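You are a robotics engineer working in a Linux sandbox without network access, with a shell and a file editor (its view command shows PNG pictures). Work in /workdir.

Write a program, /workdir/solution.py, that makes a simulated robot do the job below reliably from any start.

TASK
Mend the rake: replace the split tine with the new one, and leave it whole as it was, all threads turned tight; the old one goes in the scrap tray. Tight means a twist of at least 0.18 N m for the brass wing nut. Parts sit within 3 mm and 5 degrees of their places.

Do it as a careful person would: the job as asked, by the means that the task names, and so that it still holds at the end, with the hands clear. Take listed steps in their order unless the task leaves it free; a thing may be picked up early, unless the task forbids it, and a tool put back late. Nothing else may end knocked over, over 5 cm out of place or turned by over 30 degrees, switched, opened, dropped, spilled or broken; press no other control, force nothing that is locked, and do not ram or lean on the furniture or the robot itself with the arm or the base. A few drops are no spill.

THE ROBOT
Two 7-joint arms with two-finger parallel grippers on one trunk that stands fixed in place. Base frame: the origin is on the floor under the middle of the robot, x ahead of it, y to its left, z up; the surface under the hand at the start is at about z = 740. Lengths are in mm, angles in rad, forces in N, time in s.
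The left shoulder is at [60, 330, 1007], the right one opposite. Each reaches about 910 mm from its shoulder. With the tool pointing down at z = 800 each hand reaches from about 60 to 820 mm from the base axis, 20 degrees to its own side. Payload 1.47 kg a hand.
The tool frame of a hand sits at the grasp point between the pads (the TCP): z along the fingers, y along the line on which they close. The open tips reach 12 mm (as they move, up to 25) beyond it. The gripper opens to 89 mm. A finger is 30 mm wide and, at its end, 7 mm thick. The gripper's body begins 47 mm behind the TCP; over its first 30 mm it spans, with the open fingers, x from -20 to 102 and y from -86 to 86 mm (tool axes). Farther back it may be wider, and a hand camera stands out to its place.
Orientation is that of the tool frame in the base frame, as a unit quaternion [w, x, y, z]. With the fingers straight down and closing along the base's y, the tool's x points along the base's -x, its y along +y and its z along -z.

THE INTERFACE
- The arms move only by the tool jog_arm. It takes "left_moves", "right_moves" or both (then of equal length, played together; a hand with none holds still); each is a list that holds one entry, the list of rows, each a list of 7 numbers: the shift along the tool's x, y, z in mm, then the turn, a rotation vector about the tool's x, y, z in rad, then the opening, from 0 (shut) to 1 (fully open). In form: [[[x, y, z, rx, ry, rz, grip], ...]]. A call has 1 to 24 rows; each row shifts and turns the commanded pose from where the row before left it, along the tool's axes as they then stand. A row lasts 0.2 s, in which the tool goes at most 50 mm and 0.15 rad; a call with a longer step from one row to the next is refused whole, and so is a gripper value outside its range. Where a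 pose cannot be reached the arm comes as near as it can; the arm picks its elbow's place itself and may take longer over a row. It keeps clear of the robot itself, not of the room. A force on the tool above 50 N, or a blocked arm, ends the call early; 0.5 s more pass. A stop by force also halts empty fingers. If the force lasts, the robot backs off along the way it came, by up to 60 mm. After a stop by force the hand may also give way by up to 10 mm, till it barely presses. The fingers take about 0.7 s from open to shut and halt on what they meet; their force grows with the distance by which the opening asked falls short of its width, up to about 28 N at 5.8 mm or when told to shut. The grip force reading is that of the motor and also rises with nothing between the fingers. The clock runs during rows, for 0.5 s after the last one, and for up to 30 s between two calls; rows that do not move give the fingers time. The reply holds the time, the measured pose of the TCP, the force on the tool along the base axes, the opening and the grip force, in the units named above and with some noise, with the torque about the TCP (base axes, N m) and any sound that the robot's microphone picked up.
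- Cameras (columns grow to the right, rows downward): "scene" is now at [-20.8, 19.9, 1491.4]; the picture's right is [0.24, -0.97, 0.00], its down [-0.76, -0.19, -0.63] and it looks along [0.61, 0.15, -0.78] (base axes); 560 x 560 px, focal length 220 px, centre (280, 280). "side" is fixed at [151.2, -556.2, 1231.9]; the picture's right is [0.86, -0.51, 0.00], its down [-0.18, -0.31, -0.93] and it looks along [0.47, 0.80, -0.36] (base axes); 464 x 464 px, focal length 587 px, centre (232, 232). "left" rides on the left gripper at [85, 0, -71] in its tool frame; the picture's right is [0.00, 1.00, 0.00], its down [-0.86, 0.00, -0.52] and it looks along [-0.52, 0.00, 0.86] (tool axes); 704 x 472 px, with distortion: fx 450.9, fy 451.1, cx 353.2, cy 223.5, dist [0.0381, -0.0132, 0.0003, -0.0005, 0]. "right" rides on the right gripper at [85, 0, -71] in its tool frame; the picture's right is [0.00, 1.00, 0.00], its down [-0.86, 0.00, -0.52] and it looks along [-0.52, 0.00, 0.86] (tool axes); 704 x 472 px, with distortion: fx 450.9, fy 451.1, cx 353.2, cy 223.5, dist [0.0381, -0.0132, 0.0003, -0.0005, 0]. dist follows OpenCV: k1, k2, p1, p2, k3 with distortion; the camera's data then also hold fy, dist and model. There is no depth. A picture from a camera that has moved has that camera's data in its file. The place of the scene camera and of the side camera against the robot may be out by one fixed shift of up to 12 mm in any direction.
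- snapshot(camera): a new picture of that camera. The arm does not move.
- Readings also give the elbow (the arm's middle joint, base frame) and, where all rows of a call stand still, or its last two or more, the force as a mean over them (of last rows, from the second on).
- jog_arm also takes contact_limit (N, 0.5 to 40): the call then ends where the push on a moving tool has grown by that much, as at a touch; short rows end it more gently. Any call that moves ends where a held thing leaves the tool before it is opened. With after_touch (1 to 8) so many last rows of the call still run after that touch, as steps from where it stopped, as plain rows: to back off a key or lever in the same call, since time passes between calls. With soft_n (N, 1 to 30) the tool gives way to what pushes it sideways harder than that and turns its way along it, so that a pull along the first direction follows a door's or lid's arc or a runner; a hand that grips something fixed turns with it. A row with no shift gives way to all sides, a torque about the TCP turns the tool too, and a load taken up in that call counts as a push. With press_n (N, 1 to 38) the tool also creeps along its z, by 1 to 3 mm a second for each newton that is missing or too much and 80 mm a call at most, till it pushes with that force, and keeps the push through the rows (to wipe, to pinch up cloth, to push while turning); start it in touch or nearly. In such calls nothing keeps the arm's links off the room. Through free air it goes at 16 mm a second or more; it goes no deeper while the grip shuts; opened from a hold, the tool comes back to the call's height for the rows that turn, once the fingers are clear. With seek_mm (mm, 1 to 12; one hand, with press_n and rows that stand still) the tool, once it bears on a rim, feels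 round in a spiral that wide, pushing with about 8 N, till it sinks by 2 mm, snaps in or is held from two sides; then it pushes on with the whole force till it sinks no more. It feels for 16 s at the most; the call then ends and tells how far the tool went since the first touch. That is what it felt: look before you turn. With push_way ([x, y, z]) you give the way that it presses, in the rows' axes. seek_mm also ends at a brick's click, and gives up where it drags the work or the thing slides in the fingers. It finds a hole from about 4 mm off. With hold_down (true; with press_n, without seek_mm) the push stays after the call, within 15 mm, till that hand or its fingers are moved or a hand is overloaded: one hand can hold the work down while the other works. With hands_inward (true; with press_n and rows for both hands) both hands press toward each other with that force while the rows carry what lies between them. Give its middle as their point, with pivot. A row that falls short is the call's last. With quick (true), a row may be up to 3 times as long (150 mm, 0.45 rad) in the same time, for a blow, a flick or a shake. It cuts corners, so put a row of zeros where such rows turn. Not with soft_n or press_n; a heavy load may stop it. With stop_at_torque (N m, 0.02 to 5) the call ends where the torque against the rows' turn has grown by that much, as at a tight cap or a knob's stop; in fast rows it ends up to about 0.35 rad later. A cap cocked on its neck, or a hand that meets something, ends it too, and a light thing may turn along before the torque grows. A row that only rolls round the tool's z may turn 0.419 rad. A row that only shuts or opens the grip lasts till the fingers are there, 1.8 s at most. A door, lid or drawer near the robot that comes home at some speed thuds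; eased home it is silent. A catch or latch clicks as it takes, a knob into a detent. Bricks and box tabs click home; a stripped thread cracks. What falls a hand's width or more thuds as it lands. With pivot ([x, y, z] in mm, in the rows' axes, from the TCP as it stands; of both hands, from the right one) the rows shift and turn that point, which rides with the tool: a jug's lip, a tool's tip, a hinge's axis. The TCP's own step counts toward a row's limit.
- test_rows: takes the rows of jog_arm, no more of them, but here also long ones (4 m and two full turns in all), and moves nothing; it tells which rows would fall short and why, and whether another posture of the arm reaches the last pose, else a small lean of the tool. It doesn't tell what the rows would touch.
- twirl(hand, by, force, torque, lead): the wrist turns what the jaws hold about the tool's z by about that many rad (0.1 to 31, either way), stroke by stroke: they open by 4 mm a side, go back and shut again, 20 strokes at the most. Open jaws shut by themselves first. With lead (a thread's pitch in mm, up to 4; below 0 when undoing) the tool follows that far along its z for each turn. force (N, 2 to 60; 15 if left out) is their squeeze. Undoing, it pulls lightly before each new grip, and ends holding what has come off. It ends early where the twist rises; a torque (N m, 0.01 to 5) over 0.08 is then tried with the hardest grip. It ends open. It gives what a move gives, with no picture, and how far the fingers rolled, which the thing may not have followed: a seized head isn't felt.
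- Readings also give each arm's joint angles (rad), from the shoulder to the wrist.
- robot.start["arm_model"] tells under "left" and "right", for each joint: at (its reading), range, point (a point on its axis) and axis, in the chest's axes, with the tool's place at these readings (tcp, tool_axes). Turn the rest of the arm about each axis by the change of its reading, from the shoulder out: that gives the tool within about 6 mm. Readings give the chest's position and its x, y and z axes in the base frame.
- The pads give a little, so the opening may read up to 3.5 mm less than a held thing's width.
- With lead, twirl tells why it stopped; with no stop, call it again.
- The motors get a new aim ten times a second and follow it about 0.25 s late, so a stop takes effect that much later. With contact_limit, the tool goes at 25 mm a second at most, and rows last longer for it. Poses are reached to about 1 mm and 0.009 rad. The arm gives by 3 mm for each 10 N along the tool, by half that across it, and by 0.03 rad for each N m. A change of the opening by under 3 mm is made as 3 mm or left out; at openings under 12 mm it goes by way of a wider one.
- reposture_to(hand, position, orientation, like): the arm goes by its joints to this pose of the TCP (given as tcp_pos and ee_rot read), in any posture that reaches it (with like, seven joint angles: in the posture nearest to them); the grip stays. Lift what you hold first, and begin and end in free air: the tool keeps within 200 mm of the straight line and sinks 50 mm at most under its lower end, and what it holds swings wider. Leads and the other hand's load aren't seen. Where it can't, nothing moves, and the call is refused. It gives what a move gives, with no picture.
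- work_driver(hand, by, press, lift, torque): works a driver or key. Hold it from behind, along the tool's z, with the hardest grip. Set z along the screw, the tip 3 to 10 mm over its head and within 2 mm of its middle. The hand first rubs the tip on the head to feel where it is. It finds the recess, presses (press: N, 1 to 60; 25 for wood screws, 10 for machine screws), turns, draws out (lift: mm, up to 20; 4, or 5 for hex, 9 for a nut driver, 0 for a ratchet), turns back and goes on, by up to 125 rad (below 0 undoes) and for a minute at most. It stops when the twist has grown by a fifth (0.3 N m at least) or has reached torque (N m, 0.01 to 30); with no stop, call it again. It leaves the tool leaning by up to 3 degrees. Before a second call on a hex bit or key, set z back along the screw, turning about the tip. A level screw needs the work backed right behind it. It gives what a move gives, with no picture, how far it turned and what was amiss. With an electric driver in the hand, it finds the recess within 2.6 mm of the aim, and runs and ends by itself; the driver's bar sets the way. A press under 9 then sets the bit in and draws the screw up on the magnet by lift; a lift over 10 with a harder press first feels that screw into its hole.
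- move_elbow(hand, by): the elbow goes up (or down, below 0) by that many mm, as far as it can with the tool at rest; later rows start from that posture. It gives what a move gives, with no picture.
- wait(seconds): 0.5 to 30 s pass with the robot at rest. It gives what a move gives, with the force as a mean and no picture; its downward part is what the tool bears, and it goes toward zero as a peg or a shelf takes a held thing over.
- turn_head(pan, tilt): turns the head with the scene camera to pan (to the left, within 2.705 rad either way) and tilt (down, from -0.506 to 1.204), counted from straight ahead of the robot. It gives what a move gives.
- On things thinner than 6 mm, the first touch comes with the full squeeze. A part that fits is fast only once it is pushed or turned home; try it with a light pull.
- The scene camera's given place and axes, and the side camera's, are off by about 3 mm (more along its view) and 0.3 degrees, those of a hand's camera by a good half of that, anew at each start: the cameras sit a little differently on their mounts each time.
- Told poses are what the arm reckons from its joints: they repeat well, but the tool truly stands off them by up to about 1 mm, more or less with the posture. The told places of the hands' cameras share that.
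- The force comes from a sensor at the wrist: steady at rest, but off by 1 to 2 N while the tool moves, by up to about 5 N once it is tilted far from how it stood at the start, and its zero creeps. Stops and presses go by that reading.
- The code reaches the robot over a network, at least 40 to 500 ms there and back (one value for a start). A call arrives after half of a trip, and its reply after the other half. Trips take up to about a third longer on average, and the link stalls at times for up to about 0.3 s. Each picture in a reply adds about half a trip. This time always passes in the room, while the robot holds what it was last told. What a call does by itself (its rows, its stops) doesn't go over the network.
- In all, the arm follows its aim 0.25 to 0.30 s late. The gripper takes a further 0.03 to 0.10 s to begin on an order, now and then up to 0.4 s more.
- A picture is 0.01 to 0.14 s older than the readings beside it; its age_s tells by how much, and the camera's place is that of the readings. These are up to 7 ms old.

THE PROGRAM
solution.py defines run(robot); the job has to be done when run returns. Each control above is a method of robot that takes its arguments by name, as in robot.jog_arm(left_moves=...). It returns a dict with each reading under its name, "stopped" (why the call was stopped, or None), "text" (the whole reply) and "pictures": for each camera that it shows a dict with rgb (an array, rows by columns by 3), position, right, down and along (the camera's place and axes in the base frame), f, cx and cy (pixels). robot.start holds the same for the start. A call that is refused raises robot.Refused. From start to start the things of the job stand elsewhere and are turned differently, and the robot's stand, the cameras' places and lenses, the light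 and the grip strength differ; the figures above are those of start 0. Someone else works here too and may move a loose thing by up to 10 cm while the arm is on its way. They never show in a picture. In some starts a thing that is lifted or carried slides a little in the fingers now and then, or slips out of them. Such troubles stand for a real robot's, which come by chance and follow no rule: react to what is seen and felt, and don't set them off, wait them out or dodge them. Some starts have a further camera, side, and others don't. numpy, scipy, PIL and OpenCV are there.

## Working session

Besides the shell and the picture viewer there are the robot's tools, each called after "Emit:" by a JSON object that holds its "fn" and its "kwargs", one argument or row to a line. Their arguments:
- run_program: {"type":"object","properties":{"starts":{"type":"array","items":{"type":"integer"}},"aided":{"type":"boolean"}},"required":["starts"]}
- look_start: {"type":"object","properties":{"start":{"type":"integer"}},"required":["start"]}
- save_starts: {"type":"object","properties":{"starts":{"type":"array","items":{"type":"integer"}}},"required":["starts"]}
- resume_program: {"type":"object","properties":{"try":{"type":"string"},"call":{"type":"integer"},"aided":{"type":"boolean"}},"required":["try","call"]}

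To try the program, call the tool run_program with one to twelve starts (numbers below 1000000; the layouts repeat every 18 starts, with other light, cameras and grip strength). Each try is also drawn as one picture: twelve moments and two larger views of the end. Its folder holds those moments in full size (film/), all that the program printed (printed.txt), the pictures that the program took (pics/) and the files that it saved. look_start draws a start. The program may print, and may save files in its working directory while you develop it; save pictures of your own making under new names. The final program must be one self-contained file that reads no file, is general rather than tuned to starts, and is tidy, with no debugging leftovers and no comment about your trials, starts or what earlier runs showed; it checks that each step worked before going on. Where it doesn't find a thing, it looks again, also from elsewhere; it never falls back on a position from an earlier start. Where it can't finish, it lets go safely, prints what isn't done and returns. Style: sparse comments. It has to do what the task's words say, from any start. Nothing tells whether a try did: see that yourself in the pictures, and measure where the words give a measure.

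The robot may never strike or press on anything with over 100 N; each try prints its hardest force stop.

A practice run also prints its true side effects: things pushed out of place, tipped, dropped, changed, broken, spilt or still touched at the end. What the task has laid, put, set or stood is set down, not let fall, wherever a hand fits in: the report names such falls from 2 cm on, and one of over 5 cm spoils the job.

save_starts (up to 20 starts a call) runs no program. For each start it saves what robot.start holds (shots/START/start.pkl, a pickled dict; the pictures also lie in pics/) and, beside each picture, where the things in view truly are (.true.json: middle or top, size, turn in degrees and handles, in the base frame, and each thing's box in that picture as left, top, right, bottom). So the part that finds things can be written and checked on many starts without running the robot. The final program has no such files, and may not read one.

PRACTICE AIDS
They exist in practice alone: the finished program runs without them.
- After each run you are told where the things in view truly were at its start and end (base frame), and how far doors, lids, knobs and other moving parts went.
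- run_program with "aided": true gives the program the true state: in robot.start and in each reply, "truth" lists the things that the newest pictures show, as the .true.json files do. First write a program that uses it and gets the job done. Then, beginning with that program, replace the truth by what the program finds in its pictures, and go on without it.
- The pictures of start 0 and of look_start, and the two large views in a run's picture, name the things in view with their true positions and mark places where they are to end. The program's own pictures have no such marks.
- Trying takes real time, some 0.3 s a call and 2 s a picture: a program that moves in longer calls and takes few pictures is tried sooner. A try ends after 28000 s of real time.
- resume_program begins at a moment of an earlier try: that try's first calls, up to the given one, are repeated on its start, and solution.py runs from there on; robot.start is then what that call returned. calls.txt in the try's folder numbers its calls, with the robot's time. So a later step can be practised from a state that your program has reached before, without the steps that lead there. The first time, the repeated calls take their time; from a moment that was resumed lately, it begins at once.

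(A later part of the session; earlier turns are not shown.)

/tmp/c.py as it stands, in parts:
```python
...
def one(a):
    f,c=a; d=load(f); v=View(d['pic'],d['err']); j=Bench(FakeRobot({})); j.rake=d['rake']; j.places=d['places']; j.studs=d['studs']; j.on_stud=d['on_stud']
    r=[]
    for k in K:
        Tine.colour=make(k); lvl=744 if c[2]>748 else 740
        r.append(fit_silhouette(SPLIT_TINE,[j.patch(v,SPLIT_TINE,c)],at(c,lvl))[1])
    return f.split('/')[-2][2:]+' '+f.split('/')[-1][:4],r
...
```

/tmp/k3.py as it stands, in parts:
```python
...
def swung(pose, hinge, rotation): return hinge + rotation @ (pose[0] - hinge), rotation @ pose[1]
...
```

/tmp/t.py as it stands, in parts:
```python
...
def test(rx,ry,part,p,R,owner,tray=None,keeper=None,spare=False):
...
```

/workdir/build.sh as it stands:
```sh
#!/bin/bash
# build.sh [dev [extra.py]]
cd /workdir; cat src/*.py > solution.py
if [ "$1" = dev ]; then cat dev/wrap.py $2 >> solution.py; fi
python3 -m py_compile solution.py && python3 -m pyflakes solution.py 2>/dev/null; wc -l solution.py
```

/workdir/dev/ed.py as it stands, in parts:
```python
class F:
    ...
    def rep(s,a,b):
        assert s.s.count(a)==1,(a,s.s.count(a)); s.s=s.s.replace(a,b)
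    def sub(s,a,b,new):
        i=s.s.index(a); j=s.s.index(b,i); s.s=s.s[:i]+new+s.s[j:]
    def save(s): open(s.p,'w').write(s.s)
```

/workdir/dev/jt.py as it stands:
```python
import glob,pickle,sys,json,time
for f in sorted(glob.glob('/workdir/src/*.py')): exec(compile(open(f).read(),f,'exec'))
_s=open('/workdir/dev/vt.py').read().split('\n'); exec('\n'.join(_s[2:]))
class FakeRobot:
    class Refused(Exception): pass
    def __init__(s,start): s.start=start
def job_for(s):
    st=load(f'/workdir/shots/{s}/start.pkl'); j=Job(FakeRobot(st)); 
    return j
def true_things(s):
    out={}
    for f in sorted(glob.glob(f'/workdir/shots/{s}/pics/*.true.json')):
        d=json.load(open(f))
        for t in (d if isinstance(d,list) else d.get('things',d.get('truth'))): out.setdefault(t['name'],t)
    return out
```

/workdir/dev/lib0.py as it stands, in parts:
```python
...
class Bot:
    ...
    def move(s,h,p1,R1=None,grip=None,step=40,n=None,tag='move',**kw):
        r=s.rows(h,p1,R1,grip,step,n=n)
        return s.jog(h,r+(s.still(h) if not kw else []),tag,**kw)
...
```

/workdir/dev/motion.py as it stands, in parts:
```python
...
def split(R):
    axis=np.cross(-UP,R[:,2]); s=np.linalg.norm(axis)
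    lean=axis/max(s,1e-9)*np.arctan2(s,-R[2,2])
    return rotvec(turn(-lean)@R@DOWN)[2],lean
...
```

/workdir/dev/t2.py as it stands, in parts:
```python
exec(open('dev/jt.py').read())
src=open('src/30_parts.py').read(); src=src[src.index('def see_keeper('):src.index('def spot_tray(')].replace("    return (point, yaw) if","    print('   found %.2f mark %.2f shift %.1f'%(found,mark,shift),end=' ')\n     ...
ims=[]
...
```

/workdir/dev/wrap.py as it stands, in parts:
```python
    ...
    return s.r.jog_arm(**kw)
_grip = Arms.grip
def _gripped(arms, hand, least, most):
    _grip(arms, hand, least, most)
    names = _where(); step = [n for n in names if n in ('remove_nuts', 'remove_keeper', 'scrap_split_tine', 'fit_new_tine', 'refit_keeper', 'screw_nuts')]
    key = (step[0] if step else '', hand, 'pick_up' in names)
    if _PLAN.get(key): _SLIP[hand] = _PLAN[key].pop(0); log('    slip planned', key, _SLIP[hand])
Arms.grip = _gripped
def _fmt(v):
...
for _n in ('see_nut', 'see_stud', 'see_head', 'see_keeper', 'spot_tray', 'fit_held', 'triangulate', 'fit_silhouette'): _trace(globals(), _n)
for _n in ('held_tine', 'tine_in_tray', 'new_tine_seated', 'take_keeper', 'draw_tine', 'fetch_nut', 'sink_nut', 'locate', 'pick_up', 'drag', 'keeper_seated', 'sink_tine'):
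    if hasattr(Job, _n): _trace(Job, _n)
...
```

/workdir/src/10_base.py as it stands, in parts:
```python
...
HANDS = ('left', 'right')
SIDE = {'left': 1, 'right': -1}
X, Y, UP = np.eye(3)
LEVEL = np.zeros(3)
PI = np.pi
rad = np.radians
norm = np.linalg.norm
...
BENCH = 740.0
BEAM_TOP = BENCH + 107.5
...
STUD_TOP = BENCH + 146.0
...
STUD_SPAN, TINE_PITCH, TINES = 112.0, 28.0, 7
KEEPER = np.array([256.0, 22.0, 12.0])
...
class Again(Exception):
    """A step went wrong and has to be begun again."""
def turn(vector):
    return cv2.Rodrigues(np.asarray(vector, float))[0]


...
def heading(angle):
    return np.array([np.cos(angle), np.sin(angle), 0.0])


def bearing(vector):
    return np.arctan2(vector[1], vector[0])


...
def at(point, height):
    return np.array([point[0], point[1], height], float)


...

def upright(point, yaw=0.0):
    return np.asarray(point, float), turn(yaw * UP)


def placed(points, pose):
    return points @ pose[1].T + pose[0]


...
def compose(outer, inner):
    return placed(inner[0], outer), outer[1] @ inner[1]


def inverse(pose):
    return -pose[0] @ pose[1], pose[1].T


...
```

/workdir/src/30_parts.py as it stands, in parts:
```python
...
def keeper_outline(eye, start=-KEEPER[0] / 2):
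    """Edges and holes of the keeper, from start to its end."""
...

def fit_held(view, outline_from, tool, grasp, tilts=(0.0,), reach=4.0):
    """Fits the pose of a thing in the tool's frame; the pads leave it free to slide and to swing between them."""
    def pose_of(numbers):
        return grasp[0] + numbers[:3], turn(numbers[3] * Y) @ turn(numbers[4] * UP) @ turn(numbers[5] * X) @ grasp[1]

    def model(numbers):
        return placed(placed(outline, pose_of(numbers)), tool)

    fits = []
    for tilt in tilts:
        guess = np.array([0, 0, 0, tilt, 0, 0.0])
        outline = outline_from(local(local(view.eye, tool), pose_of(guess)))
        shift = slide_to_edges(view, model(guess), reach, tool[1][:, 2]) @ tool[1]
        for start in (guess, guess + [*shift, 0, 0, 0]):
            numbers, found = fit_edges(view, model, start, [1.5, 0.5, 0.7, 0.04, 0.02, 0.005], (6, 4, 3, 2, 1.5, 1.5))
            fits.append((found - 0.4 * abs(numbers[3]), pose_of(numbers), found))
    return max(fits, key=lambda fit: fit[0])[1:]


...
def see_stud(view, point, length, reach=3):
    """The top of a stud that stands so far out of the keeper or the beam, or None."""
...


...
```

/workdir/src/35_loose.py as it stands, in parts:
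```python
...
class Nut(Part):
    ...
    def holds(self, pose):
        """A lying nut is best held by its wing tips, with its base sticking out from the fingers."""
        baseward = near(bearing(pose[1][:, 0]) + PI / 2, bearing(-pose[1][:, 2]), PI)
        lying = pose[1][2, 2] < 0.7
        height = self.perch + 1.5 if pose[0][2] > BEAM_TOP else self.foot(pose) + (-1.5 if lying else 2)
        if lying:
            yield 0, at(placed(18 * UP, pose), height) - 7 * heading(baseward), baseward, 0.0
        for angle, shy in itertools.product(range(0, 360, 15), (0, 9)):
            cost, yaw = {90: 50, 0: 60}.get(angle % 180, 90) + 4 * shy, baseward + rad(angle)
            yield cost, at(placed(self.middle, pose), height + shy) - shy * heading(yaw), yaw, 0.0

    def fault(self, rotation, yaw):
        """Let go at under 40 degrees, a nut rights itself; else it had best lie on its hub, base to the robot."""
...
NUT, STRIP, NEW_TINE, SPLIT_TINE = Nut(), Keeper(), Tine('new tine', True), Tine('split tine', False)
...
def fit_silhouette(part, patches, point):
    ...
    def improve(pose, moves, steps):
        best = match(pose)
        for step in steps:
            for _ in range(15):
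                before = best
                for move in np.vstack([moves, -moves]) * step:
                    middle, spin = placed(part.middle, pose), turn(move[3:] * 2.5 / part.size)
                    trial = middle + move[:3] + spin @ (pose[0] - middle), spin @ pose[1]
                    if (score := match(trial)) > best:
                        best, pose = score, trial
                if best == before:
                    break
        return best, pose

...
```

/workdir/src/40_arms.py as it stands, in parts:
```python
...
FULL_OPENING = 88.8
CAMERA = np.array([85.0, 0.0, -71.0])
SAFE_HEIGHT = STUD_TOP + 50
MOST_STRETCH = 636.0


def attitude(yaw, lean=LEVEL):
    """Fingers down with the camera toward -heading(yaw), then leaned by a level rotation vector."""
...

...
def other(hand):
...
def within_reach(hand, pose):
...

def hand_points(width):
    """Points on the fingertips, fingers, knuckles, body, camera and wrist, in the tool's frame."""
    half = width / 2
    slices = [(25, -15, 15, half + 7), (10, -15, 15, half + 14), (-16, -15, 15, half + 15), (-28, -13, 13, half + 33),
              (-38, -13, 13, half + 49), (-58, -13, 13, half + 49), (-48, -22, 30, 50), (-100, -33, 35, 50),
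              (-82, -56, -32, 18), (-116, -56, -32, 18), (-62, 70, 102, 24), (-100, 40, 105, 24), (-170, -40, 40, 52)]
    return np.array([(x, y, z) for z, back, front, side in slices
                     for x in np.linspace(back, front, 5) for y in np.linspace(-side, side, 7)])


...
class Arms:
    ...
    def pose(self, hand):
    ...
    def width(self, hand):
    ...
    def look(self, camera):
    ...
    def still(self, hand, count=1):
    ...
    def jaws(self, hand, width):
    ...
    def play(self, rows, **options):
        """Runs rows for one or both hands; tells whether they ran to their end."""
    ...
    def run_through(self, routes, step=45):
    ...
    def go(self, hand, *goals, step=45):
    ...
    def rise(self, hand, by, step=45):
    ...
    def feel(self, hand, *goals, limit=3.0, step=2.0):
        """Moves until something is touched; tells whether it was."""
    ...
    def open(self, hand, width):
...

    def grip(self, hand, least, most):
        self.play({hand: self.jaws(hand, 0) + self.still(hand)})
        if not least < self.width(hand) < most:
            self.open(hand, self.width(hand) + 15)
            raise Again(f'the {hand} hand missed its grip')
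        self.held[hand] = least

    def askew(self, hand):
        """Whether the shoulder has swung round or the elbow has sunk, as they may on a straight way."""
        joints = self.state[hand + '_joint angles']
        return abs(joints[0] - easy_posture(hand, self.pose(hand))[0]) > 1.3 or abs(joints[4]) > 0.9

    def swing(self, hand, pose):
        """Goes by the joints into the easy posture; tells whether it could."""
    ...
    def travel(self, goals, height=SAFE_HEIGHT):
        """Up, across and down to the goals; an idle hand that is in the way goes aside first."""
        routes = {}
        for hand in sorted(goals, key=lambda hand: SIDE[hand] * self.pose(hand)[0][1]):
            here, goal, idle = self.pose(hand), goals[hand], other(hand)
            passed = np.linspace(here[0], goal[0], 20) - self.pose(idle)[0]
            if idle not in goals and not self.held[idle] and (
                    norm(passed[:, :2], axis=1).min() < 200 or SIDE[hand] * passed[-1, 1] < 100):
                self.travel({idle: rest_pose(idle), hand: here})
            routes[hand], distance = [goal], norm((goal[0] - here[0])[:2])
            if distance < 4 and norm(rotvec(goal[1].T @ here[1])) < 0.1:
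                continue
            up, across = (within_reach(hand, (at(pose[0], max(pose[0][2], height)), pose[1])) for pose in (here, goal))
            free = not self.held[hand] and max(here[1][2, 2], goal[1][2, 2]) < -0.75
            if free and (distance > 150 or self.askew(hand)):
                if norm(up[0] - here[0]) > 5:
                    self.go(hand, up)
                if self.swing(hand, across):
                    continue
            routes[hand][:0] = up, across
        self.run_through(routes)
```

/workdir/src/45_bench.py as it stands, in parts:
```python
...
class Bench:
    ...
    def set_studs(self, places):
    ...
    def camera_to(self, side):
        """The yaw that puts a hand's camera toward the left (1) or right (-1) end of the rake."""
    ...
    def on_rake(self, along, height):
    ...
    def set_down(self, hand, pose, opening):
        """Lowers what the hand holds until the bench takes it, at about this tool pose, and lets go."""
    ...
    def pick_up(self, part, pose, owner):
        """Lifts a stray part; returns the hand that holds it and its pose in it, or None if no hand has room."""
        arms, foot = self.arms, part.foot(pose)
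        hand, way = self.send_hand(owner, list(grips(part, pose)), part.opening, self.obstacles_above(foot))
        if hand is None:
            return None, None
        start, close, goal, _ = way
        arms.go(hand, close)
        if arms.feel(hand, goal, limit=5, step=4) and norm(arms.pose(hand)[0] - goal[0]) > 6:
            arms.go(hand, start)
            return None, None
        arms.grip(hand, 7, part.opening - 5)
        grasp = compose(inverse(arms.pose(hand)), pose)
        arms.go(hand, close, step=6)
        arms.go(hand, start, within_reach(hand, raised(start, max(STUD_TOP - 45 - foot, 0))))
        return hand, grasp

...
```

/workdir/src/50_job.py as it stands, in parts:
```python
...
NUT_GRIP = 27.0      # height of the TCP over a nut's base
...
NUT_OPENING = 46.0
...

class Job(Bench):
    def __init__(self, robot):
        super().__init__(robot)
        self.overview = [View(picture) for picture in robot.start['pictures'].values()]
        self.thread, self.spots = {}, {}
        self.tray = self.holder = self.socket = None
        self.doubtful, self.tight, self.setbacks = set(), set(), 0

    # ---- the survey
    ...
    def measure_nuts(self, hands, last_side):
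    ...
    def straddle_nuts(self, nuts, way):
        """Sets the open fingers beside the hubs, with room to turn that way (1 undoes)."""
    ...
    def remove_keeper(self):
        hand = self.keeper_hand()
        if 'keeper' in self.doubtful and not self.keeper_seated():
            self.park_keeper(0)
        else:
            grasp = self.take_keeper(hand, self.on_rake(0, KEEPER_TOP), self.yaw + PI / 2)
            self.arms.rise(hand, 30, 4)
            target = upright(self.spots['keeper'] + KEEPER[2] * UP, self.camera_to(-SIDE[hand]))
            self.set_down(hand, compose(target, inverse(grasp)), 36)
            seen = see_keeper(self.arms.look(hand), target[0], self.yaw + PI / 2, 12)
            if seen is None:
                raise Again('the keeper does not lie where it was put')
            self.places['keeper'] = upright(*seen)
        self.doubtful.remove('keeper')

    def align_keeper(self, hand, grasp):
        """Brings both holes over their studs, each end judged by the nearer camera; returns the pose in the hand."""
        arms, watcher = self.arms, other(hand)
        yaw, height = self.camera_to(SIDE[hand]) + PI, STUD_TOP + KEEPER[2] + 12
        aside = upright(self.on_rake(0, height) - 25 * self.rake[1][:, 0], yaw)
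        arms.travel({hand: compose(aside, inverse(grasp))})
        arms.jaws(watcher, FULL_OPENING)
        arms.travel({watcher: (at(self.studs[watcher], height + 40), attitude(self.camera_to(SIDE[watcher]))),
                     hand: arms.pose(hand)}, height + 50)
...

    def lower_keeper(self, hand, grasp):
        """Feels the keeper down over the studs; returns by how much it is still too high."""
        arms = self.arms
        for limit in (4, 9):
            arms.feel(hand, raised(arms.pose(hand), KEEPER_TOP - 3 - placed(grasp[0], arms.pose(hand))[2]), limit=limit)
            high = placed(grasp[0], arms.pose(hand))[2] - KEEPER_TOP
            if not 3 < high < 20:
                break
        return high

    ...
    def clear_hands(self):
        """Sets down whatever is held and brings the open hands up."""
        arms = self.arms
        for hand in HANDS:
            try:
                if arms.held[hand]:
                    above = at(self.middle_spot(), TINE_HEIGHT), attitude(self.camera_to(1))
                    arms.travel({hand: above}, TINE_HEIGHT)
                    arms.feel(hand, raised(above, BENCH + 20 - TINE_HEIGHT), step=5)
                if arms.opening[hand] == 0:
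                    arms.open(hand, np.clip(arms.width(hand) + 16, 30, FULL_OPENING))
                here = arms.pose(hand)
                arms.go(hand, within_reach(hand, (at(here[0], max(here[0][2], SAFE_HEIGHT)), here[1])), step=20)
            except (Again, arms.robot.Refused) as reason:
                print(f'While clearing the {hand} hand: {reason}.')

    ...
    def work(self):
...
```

```bash
cd /workdir && cat > /tmp/e1.py <<'E'
exec(open('/workdir/dev/ed.py').read())
f=F('10_base.py')
f.rep('''def upright(point, yaw=0.0):''','''def swung(pose, hinge, rotation):
    return hinge + rotation @ (pose[0] - hinge), rotation @ pose[1]


def upright(point, yaw=0.0):''')
f.save()

f=F('30_parts.py')
f.rep('''def fit_held(view, outline_from, tool, grasp, tilts=(0.0,), reach=4.0):''','''def fit_held(view, outline_from, tool, grasp, tilts=(0.0,), reach=4.0, hinge=None):''')
f.rep('''        return grasp[0] + numbers[:3], turn(numbers[3] * Y) @ turn(numbers[4] * UP) @ turn(numbers[5] * X) @ grasp[1]
''','''        swing = turn(numbers[3] * Y) @ turn(numbers[4] * UP) @ turn(numbers[5] * X)
        point, rotation = swung(grasp, grasp[0] if hinge is None else hinge, swing)
        return point + numbers[:3], rotation
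''')
f.save()

f=F('35_loose.py')
f.rep('''            cost, yaw = {90: 50, 0: 60}.get(angle % 180, 90) + 4 * shy, baseward + rad(angle)
            yield cost, at(placed(self.middle, pose), height + shy) - shy * heading(yaw), yaw, 0.0
''','''            cost, yaw = {90: 50, 0: 60}.get(angle % 180, 90) + 4 * shy, baseward + rad(angle)
            if lying or not shy or angle % 180 == 0:
                yield cost, at(placed(self.middle, pose), height + shy) - shy * heading(yaw), yaw, 0.0
''')
f.rep('''                    middle, spin = placed(part.middle, pose), turn(move[3:] * 2.5 / part.size)
                    trial = middle + move[:3] + spin @ (pose[0] - middle), spin @ pose[1]
''','''                    origin, rotation = swung(pose, placed(part.middle, pose), turn(move[3:] * 2.5 / part.size))
                    trial = origin + move[:3], rotation
''')
f.save()

f=F('40_arms.py')
f.rep('''SAFE_HEIGHT = STUD_TOP + 50
''','''SAFE_HEIGHT = STUD_TOP + 50
SWING_HEIGHT = SAFE_HEIGHT + 55  # a move by the joints may dip by 50 mm
''')
f.rep('''def hand_points(width):''','''def aloft(hand, pose, height):
    return within_reach(hand, (at(pose[0], max(pose[0][2], height)), pose[1]))


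def hand_points(width):''')
f.sub('''    def grip(self, hand, least, most):''','''    def askew(''','''    def try_grip(self, hand, least, most):
        """Shuts the fingers; tells whether they hold a thing of that width, and opens them again if not."""
        self.play({hand: self.jaws(hand, 0) + self.still(hand)})
        if not least < self.width(hand) < most:
            self.open(hand, self.width(hand) + 15)
            return False
        self.held[hand] = least
        return True

    def grip(self, hand, least, most):
        if not self.try_grip(hand, least, most):
            raise Again(f'the {hand} hand missed its grip')

''')
f.sub('''            up, across = (within_reach(''','''        self.run_through(routes)
''','''            up, across = aloft(hand, here, height), aloft(hand, goal, height)
            routes[hand] = [up, across, goal]
            free = not self.held[hand] and max(here[1][2, 2], goal[1][2, 2]) < -0.75
            if free and (distance > 150 or self.askew(hand)):
                if here[0][2] < SWING_HEIGHT - 3:
                    self.go(hand, up, aloft(hand, here, SWING_HEIGHT))
                if self.swing(hand, aloft(hand, goal, SWING_HEIGHT)):
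                    routes[hand] = [across, goal]
''')
f.save()

f=F('45_bench.py')
f.rep('''        if arms.feel(hand, goal, limit=5, step=4) and norm(arms.pose(hand)[0] - goal[0]) > 6:
            arms.go(hand, start)
            return None, None
        arms.grip(hand, 7, part.opening - 5)
''','''        blocked = arms.feel(hand, goal, limit=5, step=4) and norm(arms.pose(hand)[0] - goal[0]) > 6
        if blocked or not arms.try_grip(hand, 7, part.opening - 5):
            arms.go(hand, start)
            return None, None
''')
f.rep('''its pose in it, or None if no hand has room."""''','''its pose in it, or None if no hand gets it."""''')
f.save()

f=F('50_job.py')
f.rep('''class Job(Bench):''','''def sagged(grasp, hinge, hole):
    """The keeper's pose in the hand, swung until its far hole is as low as the given one."""
    far = placed(-STUD_SPAN * X, grasp)
    return swung(grasp, hinge, turn((hole - far)[2] / (hinge - far)[0] * Y))


class Job(Bench):''')
f.rep('''            self.arms.rise(hand, 30, 4)
            target''','''            self.arms.rise(hand, 30, 4)
            self.arms.go(hand, aloft(hand, self.arms.pose(hand), SAFE_HEIGHT + 45), step=20)
            target''')
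f.sub('''    def align_keeper(''','''    def lower_keeper(''','''    def held_keeper(self, hand, views, gripped):
        """The keeper's pose in the hand and the place of its far hole, each end judged by the nearer camera."""
        tool, pads, end = self.arms.pose(hand), 19 * UP, STUD_SPAN * X
        far, far_found = fit_held(views[other(hand)], lambda eye: keeper_outline(eye, 50), tool,
                                  compose(gripped, upright(LEVEL, PI)), rad(np.arange(-15, 16, 3)), 8, pads)
        hole = placed(end, far) if far_found > 0.45 else placed(-end, gripped)
        grasp = sagged(gripped, pads, hole)
        seen, found = fit_held(views[hand], lambda eye: keeper_outline(eye, 0), tool, grasp, reach=8, hinge=pads)
        if found > 0.45:
            grasp = sagged(seen, placed(end, seen), hole)
        elif far_found <= 0.45:
            raise Again('the keeper has shifted too far in the hand')
        return grasp, placed(hole, tool)

    def align_keeper(self, hand, gripped):
        """Levels the keeper beside the studs, then brings both holes over them; returns its pose in the hand."""
        arms, watcher = self.arms, other(hand)
        yaw, height = self.camera_to(SIDE[hand]) + PI, STUD_TOP + KEEPER[2] + 12
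        aside = upright(self.on_rake(0, height) - 25 * self.rake[1][:, 0], yaw)
        arms.travel({hand: compose(aside, inverse(gripped))}, height + 50)
        arms.jaws(watcher, FULL_OPENING)
        arms.travel({watcher: (at(self.studs[watcher], height + 40), attitude(self.camera_to(SIDE[watcher]))),
                     hand: arms.pose(hand)}, height + 50)
        for step in range(5):
            views = {side: arms.look(side) for side in HANDS}
            if step == 0:
                studs = {side: see_stud(views[side], self.studs[side], STUD_TOP - BEAM_TOP, 4) for side in HANDS}
                self.set_studs({side: stud for side, stud in studs.items() if stud is not None})
                self.set_studs({side: self.on_rake(STUD_SPAN * SIDE[side], STUD_TOP) for side in HANDS})
            grasp, far_hole = self.held_keeper(hand, views, gripped)
            holes = [placed(way * STUD_SPAN * X, compose(arms.pose(hand), grasp)) for way in (1, -1)]
            far_miss, level = self.studs[watcher] - far_hole, abs(holes[0][2] - holes[1][2]) < 5
            miss = max(norm((self.studs[hand] - holes[0])[:2]), abs(far_miss @ self.rake[1][:, 0]))
            if level and miss < 0.6:
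                break
            yaw, over = bearing(self.studs[hand] - holes[1] - far_miss), self.studs[hand] if level else holes[0]
            goal = compose(upright(at(over, height - 5) - STUD_SPAN * heading(yaw), yaw), inverse(grasp))
            arms.go(hand, goal, step=10)
        if miss > 4:
            raise Again('the keeper cannot be brought over the studs')
        return grasp

''')
f.rep('''                here = arms.pose(hand)
                arms.go(hand, within_reach(hand, (at(here[0], max(here[0][2], SAFE_HEIGHT)), here[1])), step=20)
''','''                arms.go(hand, aloft(hand, arms.pose(hand), SAFE_HEIGHT), step=20)
''')
f.save()
E
python3 /tmp/e1.py && sed -i 's/^_grip = Arms.grip$/_grip = Arms.try_grip/; s/^    _grip(arms, hand, least, most)$/    if not _grip(arms, hand, least, most): return False/; s/^Arms.grip = _gripped$/    return True\nArms.try_grip = _gripped/' dev/wrap.py && sed -i "s/for _n in ('held_tine', /for _n in ('held_keeper', 'held_tine', /" dev/wrap.py && ./build.sh && grep -n "def travel" -A26 src/40_arms.py; awk 'length>120' solution.py; cat dev/slips.py
```

```text
1829 solution.py
247:    def travel(self, goals, height=SAFE_HEIGHT):
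248-        """Up, across and down to the goals; an idle hand that is in the way goes aside first."""
249-        routes = {}
250-        for hand in sorted(goals, key=lambda hand: SIDE[hand] * self.pose(hand)[0][1]):
251-            here, goal, idle = self.pose(hand), goals[hand], other(hand)
252-            passed = np.linspace(here[0], goal[0], 20) - self.pose(idle)[0]
253-            if idle not in goals and not self.held[idle] and (
254-                    norm(passed[:, :2], axis=1).min() < 200 or SIDE[hand] * passed[-1, 1] < 100):
255-                self.travel({idle: rest_pose(idle), hand: here})
256-            routes[hand], distance = [goal], norm((goal[0] - here[0])[:2])
257-            if distance < 4 and norm(rotvec(goal[1].T @ here[1])) < 0.1:
258-                continue
259-            up, across = aloft(hand, here, height), aloft(hand, goal, height)
260-            routes[hand] = [up, across, goal]
261-            free = not self.held[hand] and max(here[1][2, 2], goal[1][2, 2]) < -0.75
262-            if free and (distance > 150 or self.askew(hand)):
263-                if here[0][2] < SWING_HEIGHT - 3:
264-                    self.go(hand, up, aloft(hand, here, SWING_HEIGHT))
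265-                if self.swing(hand, aloft(hand, goal, SWING_HEIGHT)):
266-                    routes[hand] = [across, goal]
267-        self.run_through(routes)
268-
def _main(job):
    rng = np.random.default_rng(int(abs(sum(job.arms.state['left_joint angles'])) * 1e4) + _SEED)
    for step, lo, hi in (('remove_nuts', 8, 24), ('remove_keeper', 8, 18), ('scrap_split_tine', 14, 34), ('fit_new_tine', 12, 28), ('refit_keeper', 2, 20), ('screw_nuts', 4, 26)):
        for h in HANDS: _PLAN[step, h, False] = [int(rng.integers(lo, hi))]
    job.work()
_SEED = 2
```

```bash
cd /workdir && cat dev/resume.py; ls runs/024_start504/*.pk; cat > /tmp/t2.py <<'E'
exec(open('/tmp/t.py').read().split("L=lambda")[0])
for yaw in (0,30,60,90,120,150):
    test(570,80,NUT,(516,207,740),turn(rad(yaw)*UP),'left',(664,287,-64))
E
python3 /tmp/t2.py
```

```text
# resume.py rundir step [skip,steps] [extra.py]  -> builds solution.py resuming at the start of that step
import sys,glob,base64,subprocess
run,step=sys.argv[1:3]; skip=sys.argv[3].split(',') if len(sys.argv)>3 and sys.argv[3] else []
extra=open(sys.argv[4]).read() if len(sys.argv)>4 else ''
order='find_rake calibrate find_tray find_spare choose_spots remove_nuts remove_keeper find_split_tine scrap_split_tine fit_new_tine refit_keeper screw_nuts'.split()
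f=sorted(glob.glob(f'/workdir/runs/{run}/state_*_{step}.pk'))[0]; call=int(f.split('state_')[1][:3])
code=f'''
import base64 as _b64
_SKIP += {order[:order.index(step)]+skip}
_init = Job.__init__
def _resumed(job, robot):
    robot.start = dict(robot.start); robot.start.setdefault('pictures', {{}})
    _init(job, robot); robot.n = {call}
    state, arms = _pickle.loads(_b64.b64decode({base64.b64encode(open(f,'rb').read())!r}))
    job.__dict__.update(state); job.arms.__dict__.update(arms)
Job.__init__ = _resumed
'''+extra
open('/tmp/extra.py','w').write(code); subprocess.run(['/workdir/build.sh','dev','/tmp/extra.py']); print('resume at call',call)
runs/024_start504/state_000_find_rake.pk
runs/024_start504/state_005_calibrate.pk
runs/024_start504/state_014_find_tray.pk
runs/024_start504/state_017_find_spare.pk
runs/024_start504/state_020_choose_spots.pk
runs/024_start504/state_020_remove_nuts.pk
runs/024_start504/state_066_remove_keeper.pk
runs/024_start504/state_080_find_split_tine.pk
runs/024_start504/state_084_scrap_split_tine.pk
runs/024_start504/state_099_fit_new_tine.pk
runs/024_start504/state_116_refit_keeper.pk
runs/024_start504/state_280_screw_nuts.pk
runs/024_start504/state_359_withdraw.pk
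nut [-54. 127.   0.]   left yaw 270 lean [ -0. -35.] tips [-54. 127.   8.] shift [-80.   0.   0.] 2.2s
nut [-54. 127.   0.]   left yaw 270 lean [ -0. -35.] tips [-54. 127.   8.] shift [-80.   0.   0.] 2.3s
nut [-54. 127.   0.]   left yaw 270 lean [ -0. -35.] tips [-54. 127.   8.] shift [-80.   0.   0.] 2.2s
nut [-54. 127.   0.]   right yaw 360 lean [  0. -10.] tips [-57. 127.  12.] shift [-12.   0. 129.] 1.0s
   left yaw 270 lean [ -0. -35.] tips [-54. 127.   8.] shift [-80.   0.   0.] 2.2s
nut [-54. 127.   0.]   left yaw 30 lean [ 5. -9.] tips [-57. 125.  12.] shift [-11.  -6. 129.] 0.6s
   left yaw 270 lean [ -0. -35.] tips [-54. 127.   8.] shift [-80.   0.   0.] 1.9s
nut [-54. 127.   0.]   left yaw 270 lean [ -0. -35.] tips [-54. 127.   8.] shift [-80.   0.   0.] 2.3s
```

```bash
cd /workdir && cat > /tmp/x3.py <<'E'
def _main(job):
    job.on_stud = set(HANDS); job.doubtful |= set(HANDS); job.doubtful -= set(HANDS)
    for h in HANDS: job.places.pop(h, None); job.arms.jaws(h, NUT_OPENING)
    job.work()
E
python3 dev/resume.py 024_start504 screw_nuts "" /tmp/x3.py
```

```text
1936 solution.py
resume at call 280
```

Emit:
{"fn": "resume_program", "kwargs": {
  "try": "023_start504",
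  "call": 190,
  "aided": true
}}

```text
start 504: the program ran to its end; ended at 516 s after 59 calls; force stops 0; side effects: none; picture: runs/026_start504/film.png
truly, at the start (base frame, mm): tine middle [570.0, 164.0, 812.0], turned -90.0 degrees; tine middle [570.0, 136.0, 812.0], turned -90.0 degrees; tine middle [570.0, 108.0, 812.0], turned -90.0 degrees; tine middle [570.0, 80.0, 812.0], turned -90.0 degrees; tine middle [570.0, -170.0, 798.0], turned -90.0 degrees; tine middle [570.0, 24.0, 812.0], turned -90.0 degrees; tine middle [570.0, -4.0, 812.0], turned -90.0 degrees; keeper strip middle [570.0, 80.0, 868.0], turned -90.0 degrees; brass wing nut middle [570.0, 192.0, 884.0], turned -90.0 degrees; brass wing nut middle [570.0, -32.0, 884.0], turned -90.0 degrees; split tine middle [570.0, 52.0, 812.0], turned -90.0 degrees; rake scrap top [664.0, 287.0, 744.0], turned -64.0 degrees; olive rake middle [684.0, 80.0, 853.0], turned -90.0 degrees
truly, at the end (base frame, mm): tine middle [570.0, 163.0, 812.0], turned -90.0 degrees; tine middle [570.0, 135.0, 812.0], turned -90.0 degrees; tine middle [570.0, 107.0, 812.0], turned -90.0 degrees; tine middle [570.0, 79.0, 812.0], turned -90.0 degrees; tine middle [570.0, 52.0, 812.0], turned -91.0 degrees; tine middle [569.0, 23.0, 812.0], turned -90.0 degrees; tine middle [569.0, -5.0, 812.0], turned -90.0 degrees; keeper strip middle [570.0, 80.0, 868.0], turned -90.0 degrees; brass wing nut middle [571.0, 191.0, 884.0], turned 5.0 degrees; brass wing nut middle [569.0, -33.0, 884.0], turned 88.0 degrees; split tine middle [663.0, 292.0, 750.0], turned 7.0 degrees; rake scrap top [664.0, 287.0, 744.0], turned -64.0 degrees; olive rake middle [684.0, 79.0, 853.0], turned -90.0 degrees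; scrap tray middle [664.0, 287.0, 752.0], turned -64.0 degrees
The left nut is tight at 0.56 N m.
The right nut is tight at 0.86 N m.
The rake is mended.
time 515.7 calls 339
```

```bash
cd /workdir && cat > /tmp/x4.py <<'E'
def _main(job):
    arms = job.arms; h = 'left'
    job.on_stud = set(HANDS); job.doubtful -= set(HANDS)
    for k in HANDS: job.places.pop(k, None); arms.jaws(k, NUT_OPENING)
    job.straddle_nuts(job.measure_nuts([h], 1), 1)
    arms.grip(h, 13.5, 24); arms.rise(h, 20, 4)
    job.set_down(h, (np.array([470, 207, BENCH + NUT_GRIP]), attitude(rad(210))), NUT_OPENING)
    rot = attitude(rad(270), rad(-35) * Y); arms.jaws(h, 0)
    tip = lambda x, z: (np.array([x, 207, z]) - 25 * rot[:, 2], rot)
    arms.travel({h: tip(440, 790)}); arms.go(h, tip(440, 747), step=10); arms.feel(h, tip(500, 747), limit=4, step=4); arms.go(h, tip(470, 790))
    job.doubtful.add(h)
    job.work()
E
python3 dev/resume.py 024_start504 screw_nuts "" /tmp/x4.py
```

```text
1944 solution.py
resume at call 280
```

Emit:
{"fn": "resume_program", "kwargs": {
  "try": "023_start504",
  "call": 190,
  "aided": true
}}

```text
start 504: the program ran to its end; ended at 388 s after 11 calls; force stops 0; side effects: none; picture: runs/027_start504/film.png
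truly, at the start (base frame, mm): tine middle [570.0, 164.0, 812.0], turned -90.0 degrees; tine middle [570.0, 136.0, 812.0], turned -90.0 degrees; tine middle [570.0, 108.0, 812.0], turned -90.0 degrees; tine middle [570.0, 80.0, 812.0], turned -90.0 degrees; tine middle [570.0, -170.0, 798.0], turned -90.0 degrees; tine middle [570.0, 24.0, 812.0], turned -90.0 degrees; tine middle [570.0, -4.0, 812.0], turned -90.0 degrees; keeper strip middle [570.0, 80.0, 868.0], turned -90.0 degrees; brass wing nut middle [570.0, 192.0, 884.0], turned -90.0 degrees; brass wing nut middle [570.0, -32.0, 884.0], turned -90.0 degrees; split tine middle [570.0, 52.0, 812.0], turned -90.0 degrees; rake scrap top [664.0, 287.0, 744.0], turned -64.0 degrees; olive rake middle [684.0, 80.0, 853.0], turned -90.0 degrees
truly, at the end (base frame, mm): tine middle [584.0, 166.0, 828.0], turned -104.0 degrees; tine middle [582.0, 138.0, 826.0], turned -94.0 degrees; tine middle [580.0, 110.0, 824.0], turned -97.0 degrees; tine middle [578.0, 82.0, 822.0], turned -82.0 degrees; tine middle [577.0, 54.0, 820.0], turned -86.0 degrees; tine middle [575.0, 27.0, 818.0], turned -102.0 degrees; tine middle [573.0, -1.0, 816.0], turned -82.0 degrees; keeper strip middle [579.0, 78.0, 878.0], turned -94.0 degrees; brass wing nut middle [586.0, 189.0, 908.0], turned 87.0 degrees; brass wing nut middle [572.0, -34.0, 892.0], turned 85.0 degrees; split tine middle [663.0, 292.0, 750.0], turned 7.0 degrees; rake scrap top [664.0, 287.0, 744.0], turned -64.0 degrees; olive rake middle [693.0, 72.0, 862.0], turned -94.0 degrees; scrap tray middle [664.0, 287.0, 752.0], turned -64.0 degrees; leaflet middle [969.0, 309.0, 873.0], turned -80.0 degrees
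ob)
         ~~~~~^^^^^
  File "solution.py", line 1939, in _main
    job.set_down(h, (np.array([470, 207, BENCH + NUT_GRIP]), attitude(rad(210))), NUT_OPENING)
    ~~~~~~~~~~~~^^^^^^^^^^^^^^^^^^^^^^^^^^^^^^^^^^^^^^^^^^^^^^^^^^^^^^^^^^^^^^^^^^^^^^^^^^^^^^
  File "solution.py", line 982, in set_down
    arms.travel({hand: raised(pose, 40)})
    ~~~~~~~~~~~^^^^^^^^^^^^^^^^^^^^^^^^^^
  File "solution.py", line 885, in travel
    self.run_through(routes)
    ~~~~~~~~~~~~~~~~^^^^^^^^
  File "solution.py", line 806, in run_through
    if self.play({hand: self.path(hand, goals, step) + self.still(hand) for hand, goals in routes.items()}):
       ~~~~~~~~~^^^^^^^^^^^^^^^^^^^^^^^^^^^^^^^^^^^^^^^^^^^^^^^^^^^^^^^^^^^^^^^^^^^^^^^^^^^^^^^^^^^^^^^^^^^
  File "solution.py", line 799, in play
    raise Again(f'a part slipped out of the {hand} hand')
<run_path>.Again: a part slipped out of the left hand

time 387.5 calls 291
```

```bash
cd /workdir; grep -v "see_\|fit_sil\|snap " runs/027_start504/log.txt | cut -c1-200 | sed -n 1,110p | grep -v "T keeper\|T split\|triang"
```

```text
281 measure_nuts.sight_nuts.travel t=368.3 l p=[570.9, 191.6, 936.0] y=89.8 l=[0.2 0.1] F=[0.2, -0.2, 0.1] T=0.0 w=45.6 j=[-0.9, 0.9, -0.9]
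283 sight_nuts.travel.go t=370.4 l p=[570.5, 191.4, 990.7] y=89.8 l=[ 0.3 -0. ] F=[0.1, -0.1, 0.1] T=-0.01 w=45.6 j=[-0.9, 0.8, -0.8]
284 sight_nuts.travel.swing t=374.1 l p=[570.7, 191.8, 990.3] y=270.0 l=[-0.2 -0.2] F=[0.0, -0.3, 0.2] T=-0.01 w=45.6 j=[0.3, 0.2, 0.0]
285 measure_nuts.sight_nuts.travel t=376.0 l p=[570.7, 192.5, 936.7] y=270.5 l=[0.3 0.3] F=[0.1, -0.2, 0.3] T=-0.01 w=45.6 j=[0.3, 0.2, 0.0]
287 _main.straddle_nuts.travel t=379.9 l p=[570.3, 191.8, 932.1] y=90.1 l=[-0.1 -0.1] F=[0.0, -0.3, 0.2] T=0.0 w=45.6 j=[0.1, 0.2, -0.1]
288 _main.straddle_nuts t=381.5 l p=[568.9, 191.4, 907.3] y=90.1 l=[-0.2 -0. ] F=[-0.1, -0.2, 0.2] T=0.0 w=45.6 j=[0.1, 0.3, -0.1]
289 grip._gripped.try_grip t=382.9 l p=[569.3, 191.5, 907.5] y=90.1 l=[-0.1 -0.1] F=[1.5, -0.1, 0.2] T=0.01 w=16.8 j=[0.1, 0.3, -0.1]
290 _main.rise.go t=385.2 l p=[568.6, 191.2, 926.3] y=90.2 l=[-0.2  0.1] F=[-0.1, -0.6, -2.1] T=-0.03 w=16.8 j=[0.1, 0.2, -0.1]
291 _main.set_down.travel t=387.5 l p=[552.3, 194.2, 936.3] y=209.7 l=[ 0.1 -0.1] F=[0.0, -0.2, 0.2] T=-0.01 w=0.0 j=[0.2, 0.2, -0.0]
    >> stopped in row 9 (left hand): the held thing left the tool; the commanded pose is now the measured one
Traceback (most recent call last):
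  File "solution.py", line 1918, in run
    try: _main(job)
         ~~~~~^^^^^
  File "solution.py", line 1939, in _main
    job.set_down(h, (np.array([470, 207, BENCH + NUT_GRIP]), attitude(rad(210))), NUT_OPENING)
    ~~~~~~~~~~~~^^^^^^^^^^^^^^^^^^^^^^^^^^^^^^^^^^^^^^^^^^^^^^^^^^^^^^^^^^^^^^^^^^^^^^^^^^^^^^
  File "solution.py", line 982, in set_down
    arms.travel({hand: raised(pose, 40)})
    ~~~~~~~~~~~^^^^^^^^^^^^^^^^^^^^^^^^^^
  File "solution.py", line 885, in travel
    self.run_through(routes)
    ~~~~~~~~~~~~~~~~^^^^^^^^
  File "solution.py", line 806, in run_through
    if self.play({hand: self.path(hand, goals, step) + self.still(hand) for hand, goals in routes.items()}):
       ~~~~~~~~~^^^^^^^^^^^^^^^^^^^^^^^^^^^^^^^^^^^^^^^^^^^^^^^^^^^^^^^^^^^^^^^^^^^^^^^^^^^^^^^^^^^^^^^^^^^
  File "solution.py", line 799, in play
    raise Again(f'a part slipped out of the {hand} hand')
<run_path>.Again: a part slipped out of the left hand
```

```bash
cd /workdir && sed -i 's/^    arms.grip(h, 13.5, 24); arms.rise(h, 20, 4)$/    for _ in range(3): job.undo([h])\n    arms.open(h, NUT_OPENING)\n    while not job.lift_off(h): job.free_nut(h)/' /tmp/x4.py && python3 dev/resume.py 024_start504 screw_nuts "" /tmp/x4.py
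```

```text
1946 solution.py
resume at call 280
```

Emit:
{"fn": "resume_program", "kwargs": {
  "try": "023_start504",
  "call": 190,
  "aided": true
}}

```text
start 504: the program ran to its end; ended at 384 s after 9 calls; force stops 0; side effects: rake nut is still touched; picture: runs/028_start504/film.png
truly, at the start (base frame, mm): tine middle [570.0, 164.0, 812.0], turned -90.0 degrees; tine middle [570.0, 136.0, 812.0], turned -90.0 degrees; tine middle [570.0, 108.0, 812.0], turned -90.0 degrees; tine middle [570.0, 80.0, 812.0], turned -90.0 degrees; tine middle [570.0, -170.0, 798.0], turned -90.0 degrees; tine middle [570.0, 24.0, 812.0], turned -90.0 degrees; tine middle [570.0, -4.0, 812.0], turned -90.0 degrees; keeper strip middle [570.0, 80.0, 868.0], turned -90.0 degrees; brass wing nut middle [570.0, 192.0, 884.0], turned -90.0 degrees; brass wing nut middle [570.0, -32.0, 884.0], turned -90.0 degrees; split tine middle [570.0, 52.0, 812.0], turned -90.0 degrees; rake scrap top [664.0, 287.0, 744.0], turned -64.0 degrees; olive rake middle [684.0, 80.0, 853.0], turned -90.0 degrees
truly, at the end (base frame, mm): tine middle [570.0, 163.0, 812.0], turned -90.0 degrees; tine middle [570.0, 135.0, 812.0], turned -90.0 degrees; tine middle [570.0, 107.0, 812.0], turned -90.0 degrees; tine middle [570.0, 79.0, 812.0], turned -90.0 degrees; tine middle [571.0, 51.0, 812.0], turned -90.0 degrees; tine middle [570.0, 23.0, 812.0], turned -90.0 degrees; tine middle [570.0, -5.0, 812.0], turned -90.0 degrees; keeper strip middle [570.0, 80.0, 868.0], turned -90.0 degrees; brass wing nut middle [570.0, 191.0, 890.0], turned 91.0 degrees; brass wing nut middle [571.0, -33.0, 890.0], turned 89.0 degrees; split tine middle [663.0, 292.0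, 750.0], turned 7.0 degrees; rake scrap top [664.0, 287.0, 744.0], turned -64.0 degrees; olive rake middle [685.0, 79.0, 854.0], turned -90.0 degrees; scrap tray middle [664.0, 287.0, 752.0], turned -64.0 degrees; leaflet middle [969.0, 309.0, 873.0], turned -80.0 degrees
Traceback (most recent call last):
  File "solution.py", line 1918, in run
    try: _main(job)
         ~~~~~^^^^^
  File "solution.py", line 1938, in _main
    for _ in range(3): job.undo([h])
                       ~~~~~~~~^^^^^
  File "solution.py", line 1344, in undo
    raise Again('a nut does not come off')
<run_path>.Again: a nut does not come off

time 383.5 calls 289
```

```bash
cd /workdir; grep -v "see_\|fit_sil\|snap " runs/028_start504/log.txt | grep -v "T keeper\|T split\|triang" | cut -c1-170 | sed -n 14,100p 
```

```text
    for _ in range(3): job.undo([h])
                       ~~~~~~~~^^^^^
  File "solution.py", line 1344, in undo
    raise Again('a nut does not come off')
<run_path>.Again: a nut does not come off
```

```bash
cd /workdir && cut -c1-200 runs/028_start504/log.txt | sed -n 1,22p
```

```text
281 measure_nuts.sight_nuts.travel t=368.3 l p=[570.9, 191.6, 936.0] y=89.8 l=[0.2 0.1] F=[0.2, -0.2, 0.1] T=0.0 w=45.6 j=[-0.9, 0.9, -0.9]
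282 snap left _main.measure_nuts.sight_nuts
       see_nut -> ([569.64 194.9  876.  ], 1.571)
283 sight_nuts.travel.go t=370.5 l p=[570.4, 191.3, 990.4] y=89.9 l=[ 0.2 -0.1] F=[0.1, -0.2, 0.2] T=-0.01 w=45.6 j=[-0.9, 0.8, -0.8]
284 sight_nuts.travel.swing t=374.2 l p=[570.8, 192.2, 991.2] y=270.3 l=[-0.2 -0.3] F=[-0.1, -0.3, 0.3] T=-0.01 w=45.6 j=[0.3, 0.2, 0.0]
285 measure_nuts.sight_nuts.travel t=376.0 l p=[570.5, 192.1, 935.6] y=270.2 l=[0.2 0.4] F=[0.1, 0.0, 0.1] T=-0.01 w=45.6 j=[0.3, 0.2, 0.0]
286 snap left _main.measure_nuts.sight_nuts
       see_nut -> ([569.27 189.02 876.  ], 1.606)
       triangulate -> ([569.49 191.95 892.51], [0. 0. 0.])
287 _main.straddle_nuts.travel t=379.9 l p=[569.6, 192.0, 931.8] y=91.8 l=[-0.2 -0. ] F=[0.0, -0.3, 0.2] T=0.0 w=45.6 j=[0.0, 0.2, -0.1]
288 _main.straddle_nuts t=381.6 l p=[569.6, 191.8, 907.0] y=92.4 l=[-0.2  0.1] F=[0.0, -0.2, 0.2] T=0.01 w=45.6 j=[0.0, 0.3, -0.1]
289 _main.undo.stroke t=383.5 l p=[568.7, 196.4, 906.8] y=118.9 l=[-0.2  0.5] F=[-1.6, 5.0, 0.7] T=-0.5 w=17.6 j=[0.1, 0.3, -0.1]
    >> stopped in row 5 (left hand): the torque grew by the amount asked; the commanded pose is now the measured one
Traceback (most recent call last):
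  File "solution.py", line 1918, in run
    try: _main(job)
         ~~~~~^^^^^
  File "solution.py", line 1938, in _main
    for _ in range(3): job.undo([h])
                       ~~~~~~~~^^^^^
  File "solution.py", line 1344, in undo
    raise Again('a nut does not come off')
```

```bash
cd /workdir && sed -i '/for _ in range(3): job.undo/d' /tmp/x4.py && python3 dev/resume.py 024_start504 screw_nuts "" /tmp/x4.py
```

```text
1945 solution.py
resume at call 280
```

Emit:
{"fn": "resume_program", "kwargs": {
  "try": "023_start504",
  "call": 190,
  "aided": true
}}

```text
start 504: the program ran to its end; ended at 682 s after 141 calls; force stops 0; side effects: none; picture: runs/029_start504/film.png
truly, at the start (base frame, mm): tine middle [570.0, 164.0, 812.0], turned -90.0 degrees; tine middle [570.0, 136.0, 812.0], turned -90.0 degrees; tine middle [570.0, 108.0, 812.0], turned -90.0 degrees; tine middle [570.0, 80.0, 812.0], turned -90.0 degrees; tine middle [570.0, -170.0, 798.0], turned -90.0 degrees; tine middle [570.0, 24.0, 812.0], turned -90.0 degrees; tine middle [570.0, -4.0, 812.0], turned -90.0 degrees; keeper strip middle [570.0, 80.0, 868.0], turned -90.0 degrees; brass wing nut middle [570.0, 192.0, 884.0], turned -90.0 degrees; brass wing nut middle [570.0, -32.0, 884.0], turned -90.0 degrees; split tine middle [570.0, 52.0, 812.0], turned -90.0 degrees; rake scrap top [664.0, 287.0, 744.0], turned -64.0 degrees; olive rake middle [684.0, 80.0, 853.0], turned -90.0 degrees
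truly, at the end (base frame, mm): tine middle [571.0, 165.0, 812.0], turned -90.0 degrees; tine middle [570.0, 137.0, 812.0], turned -90.0 degrees; tine middle [570.0, 109.0, 812.0], turned -90.0 degrees; tine middle [570.0, 81.0, 812.0], turned -90.0 degrees; tine middle [570.0, 53.0, 812.0], turned -90.0 degrees; tine middle [570.0, 25.0, 812.0], turned -90.0 degrees; tine middle [570.0, -3.0, 812.0], turned -91.0 degrees; keeper strip middle [570.0, 82.0, 868.0], turned -90.0 degrees; brass wing nut middle [571.0, 193.0, 884.0], turned 7.0 degrees; brass wing nut middle [570.0, -31.0, 884.0], turned 88.0 degrees; split tine middle [663.0, 292.0, 750.0], turned 7.0 degrees; rake scrap top [664.0, 287.0, 744.0], turned -64.0 degrees; olive rake middle [684.0, 80.0, 853.0], turned -90.0 degrees; scrap tray middle [664.0, 287.0, 752.0], turned -64.0 degrees
The left nut is tight at 0.66 N m.
The right nut is tight at 0.91 N m.
The rake is mended.
time 681.8 calls 421
```

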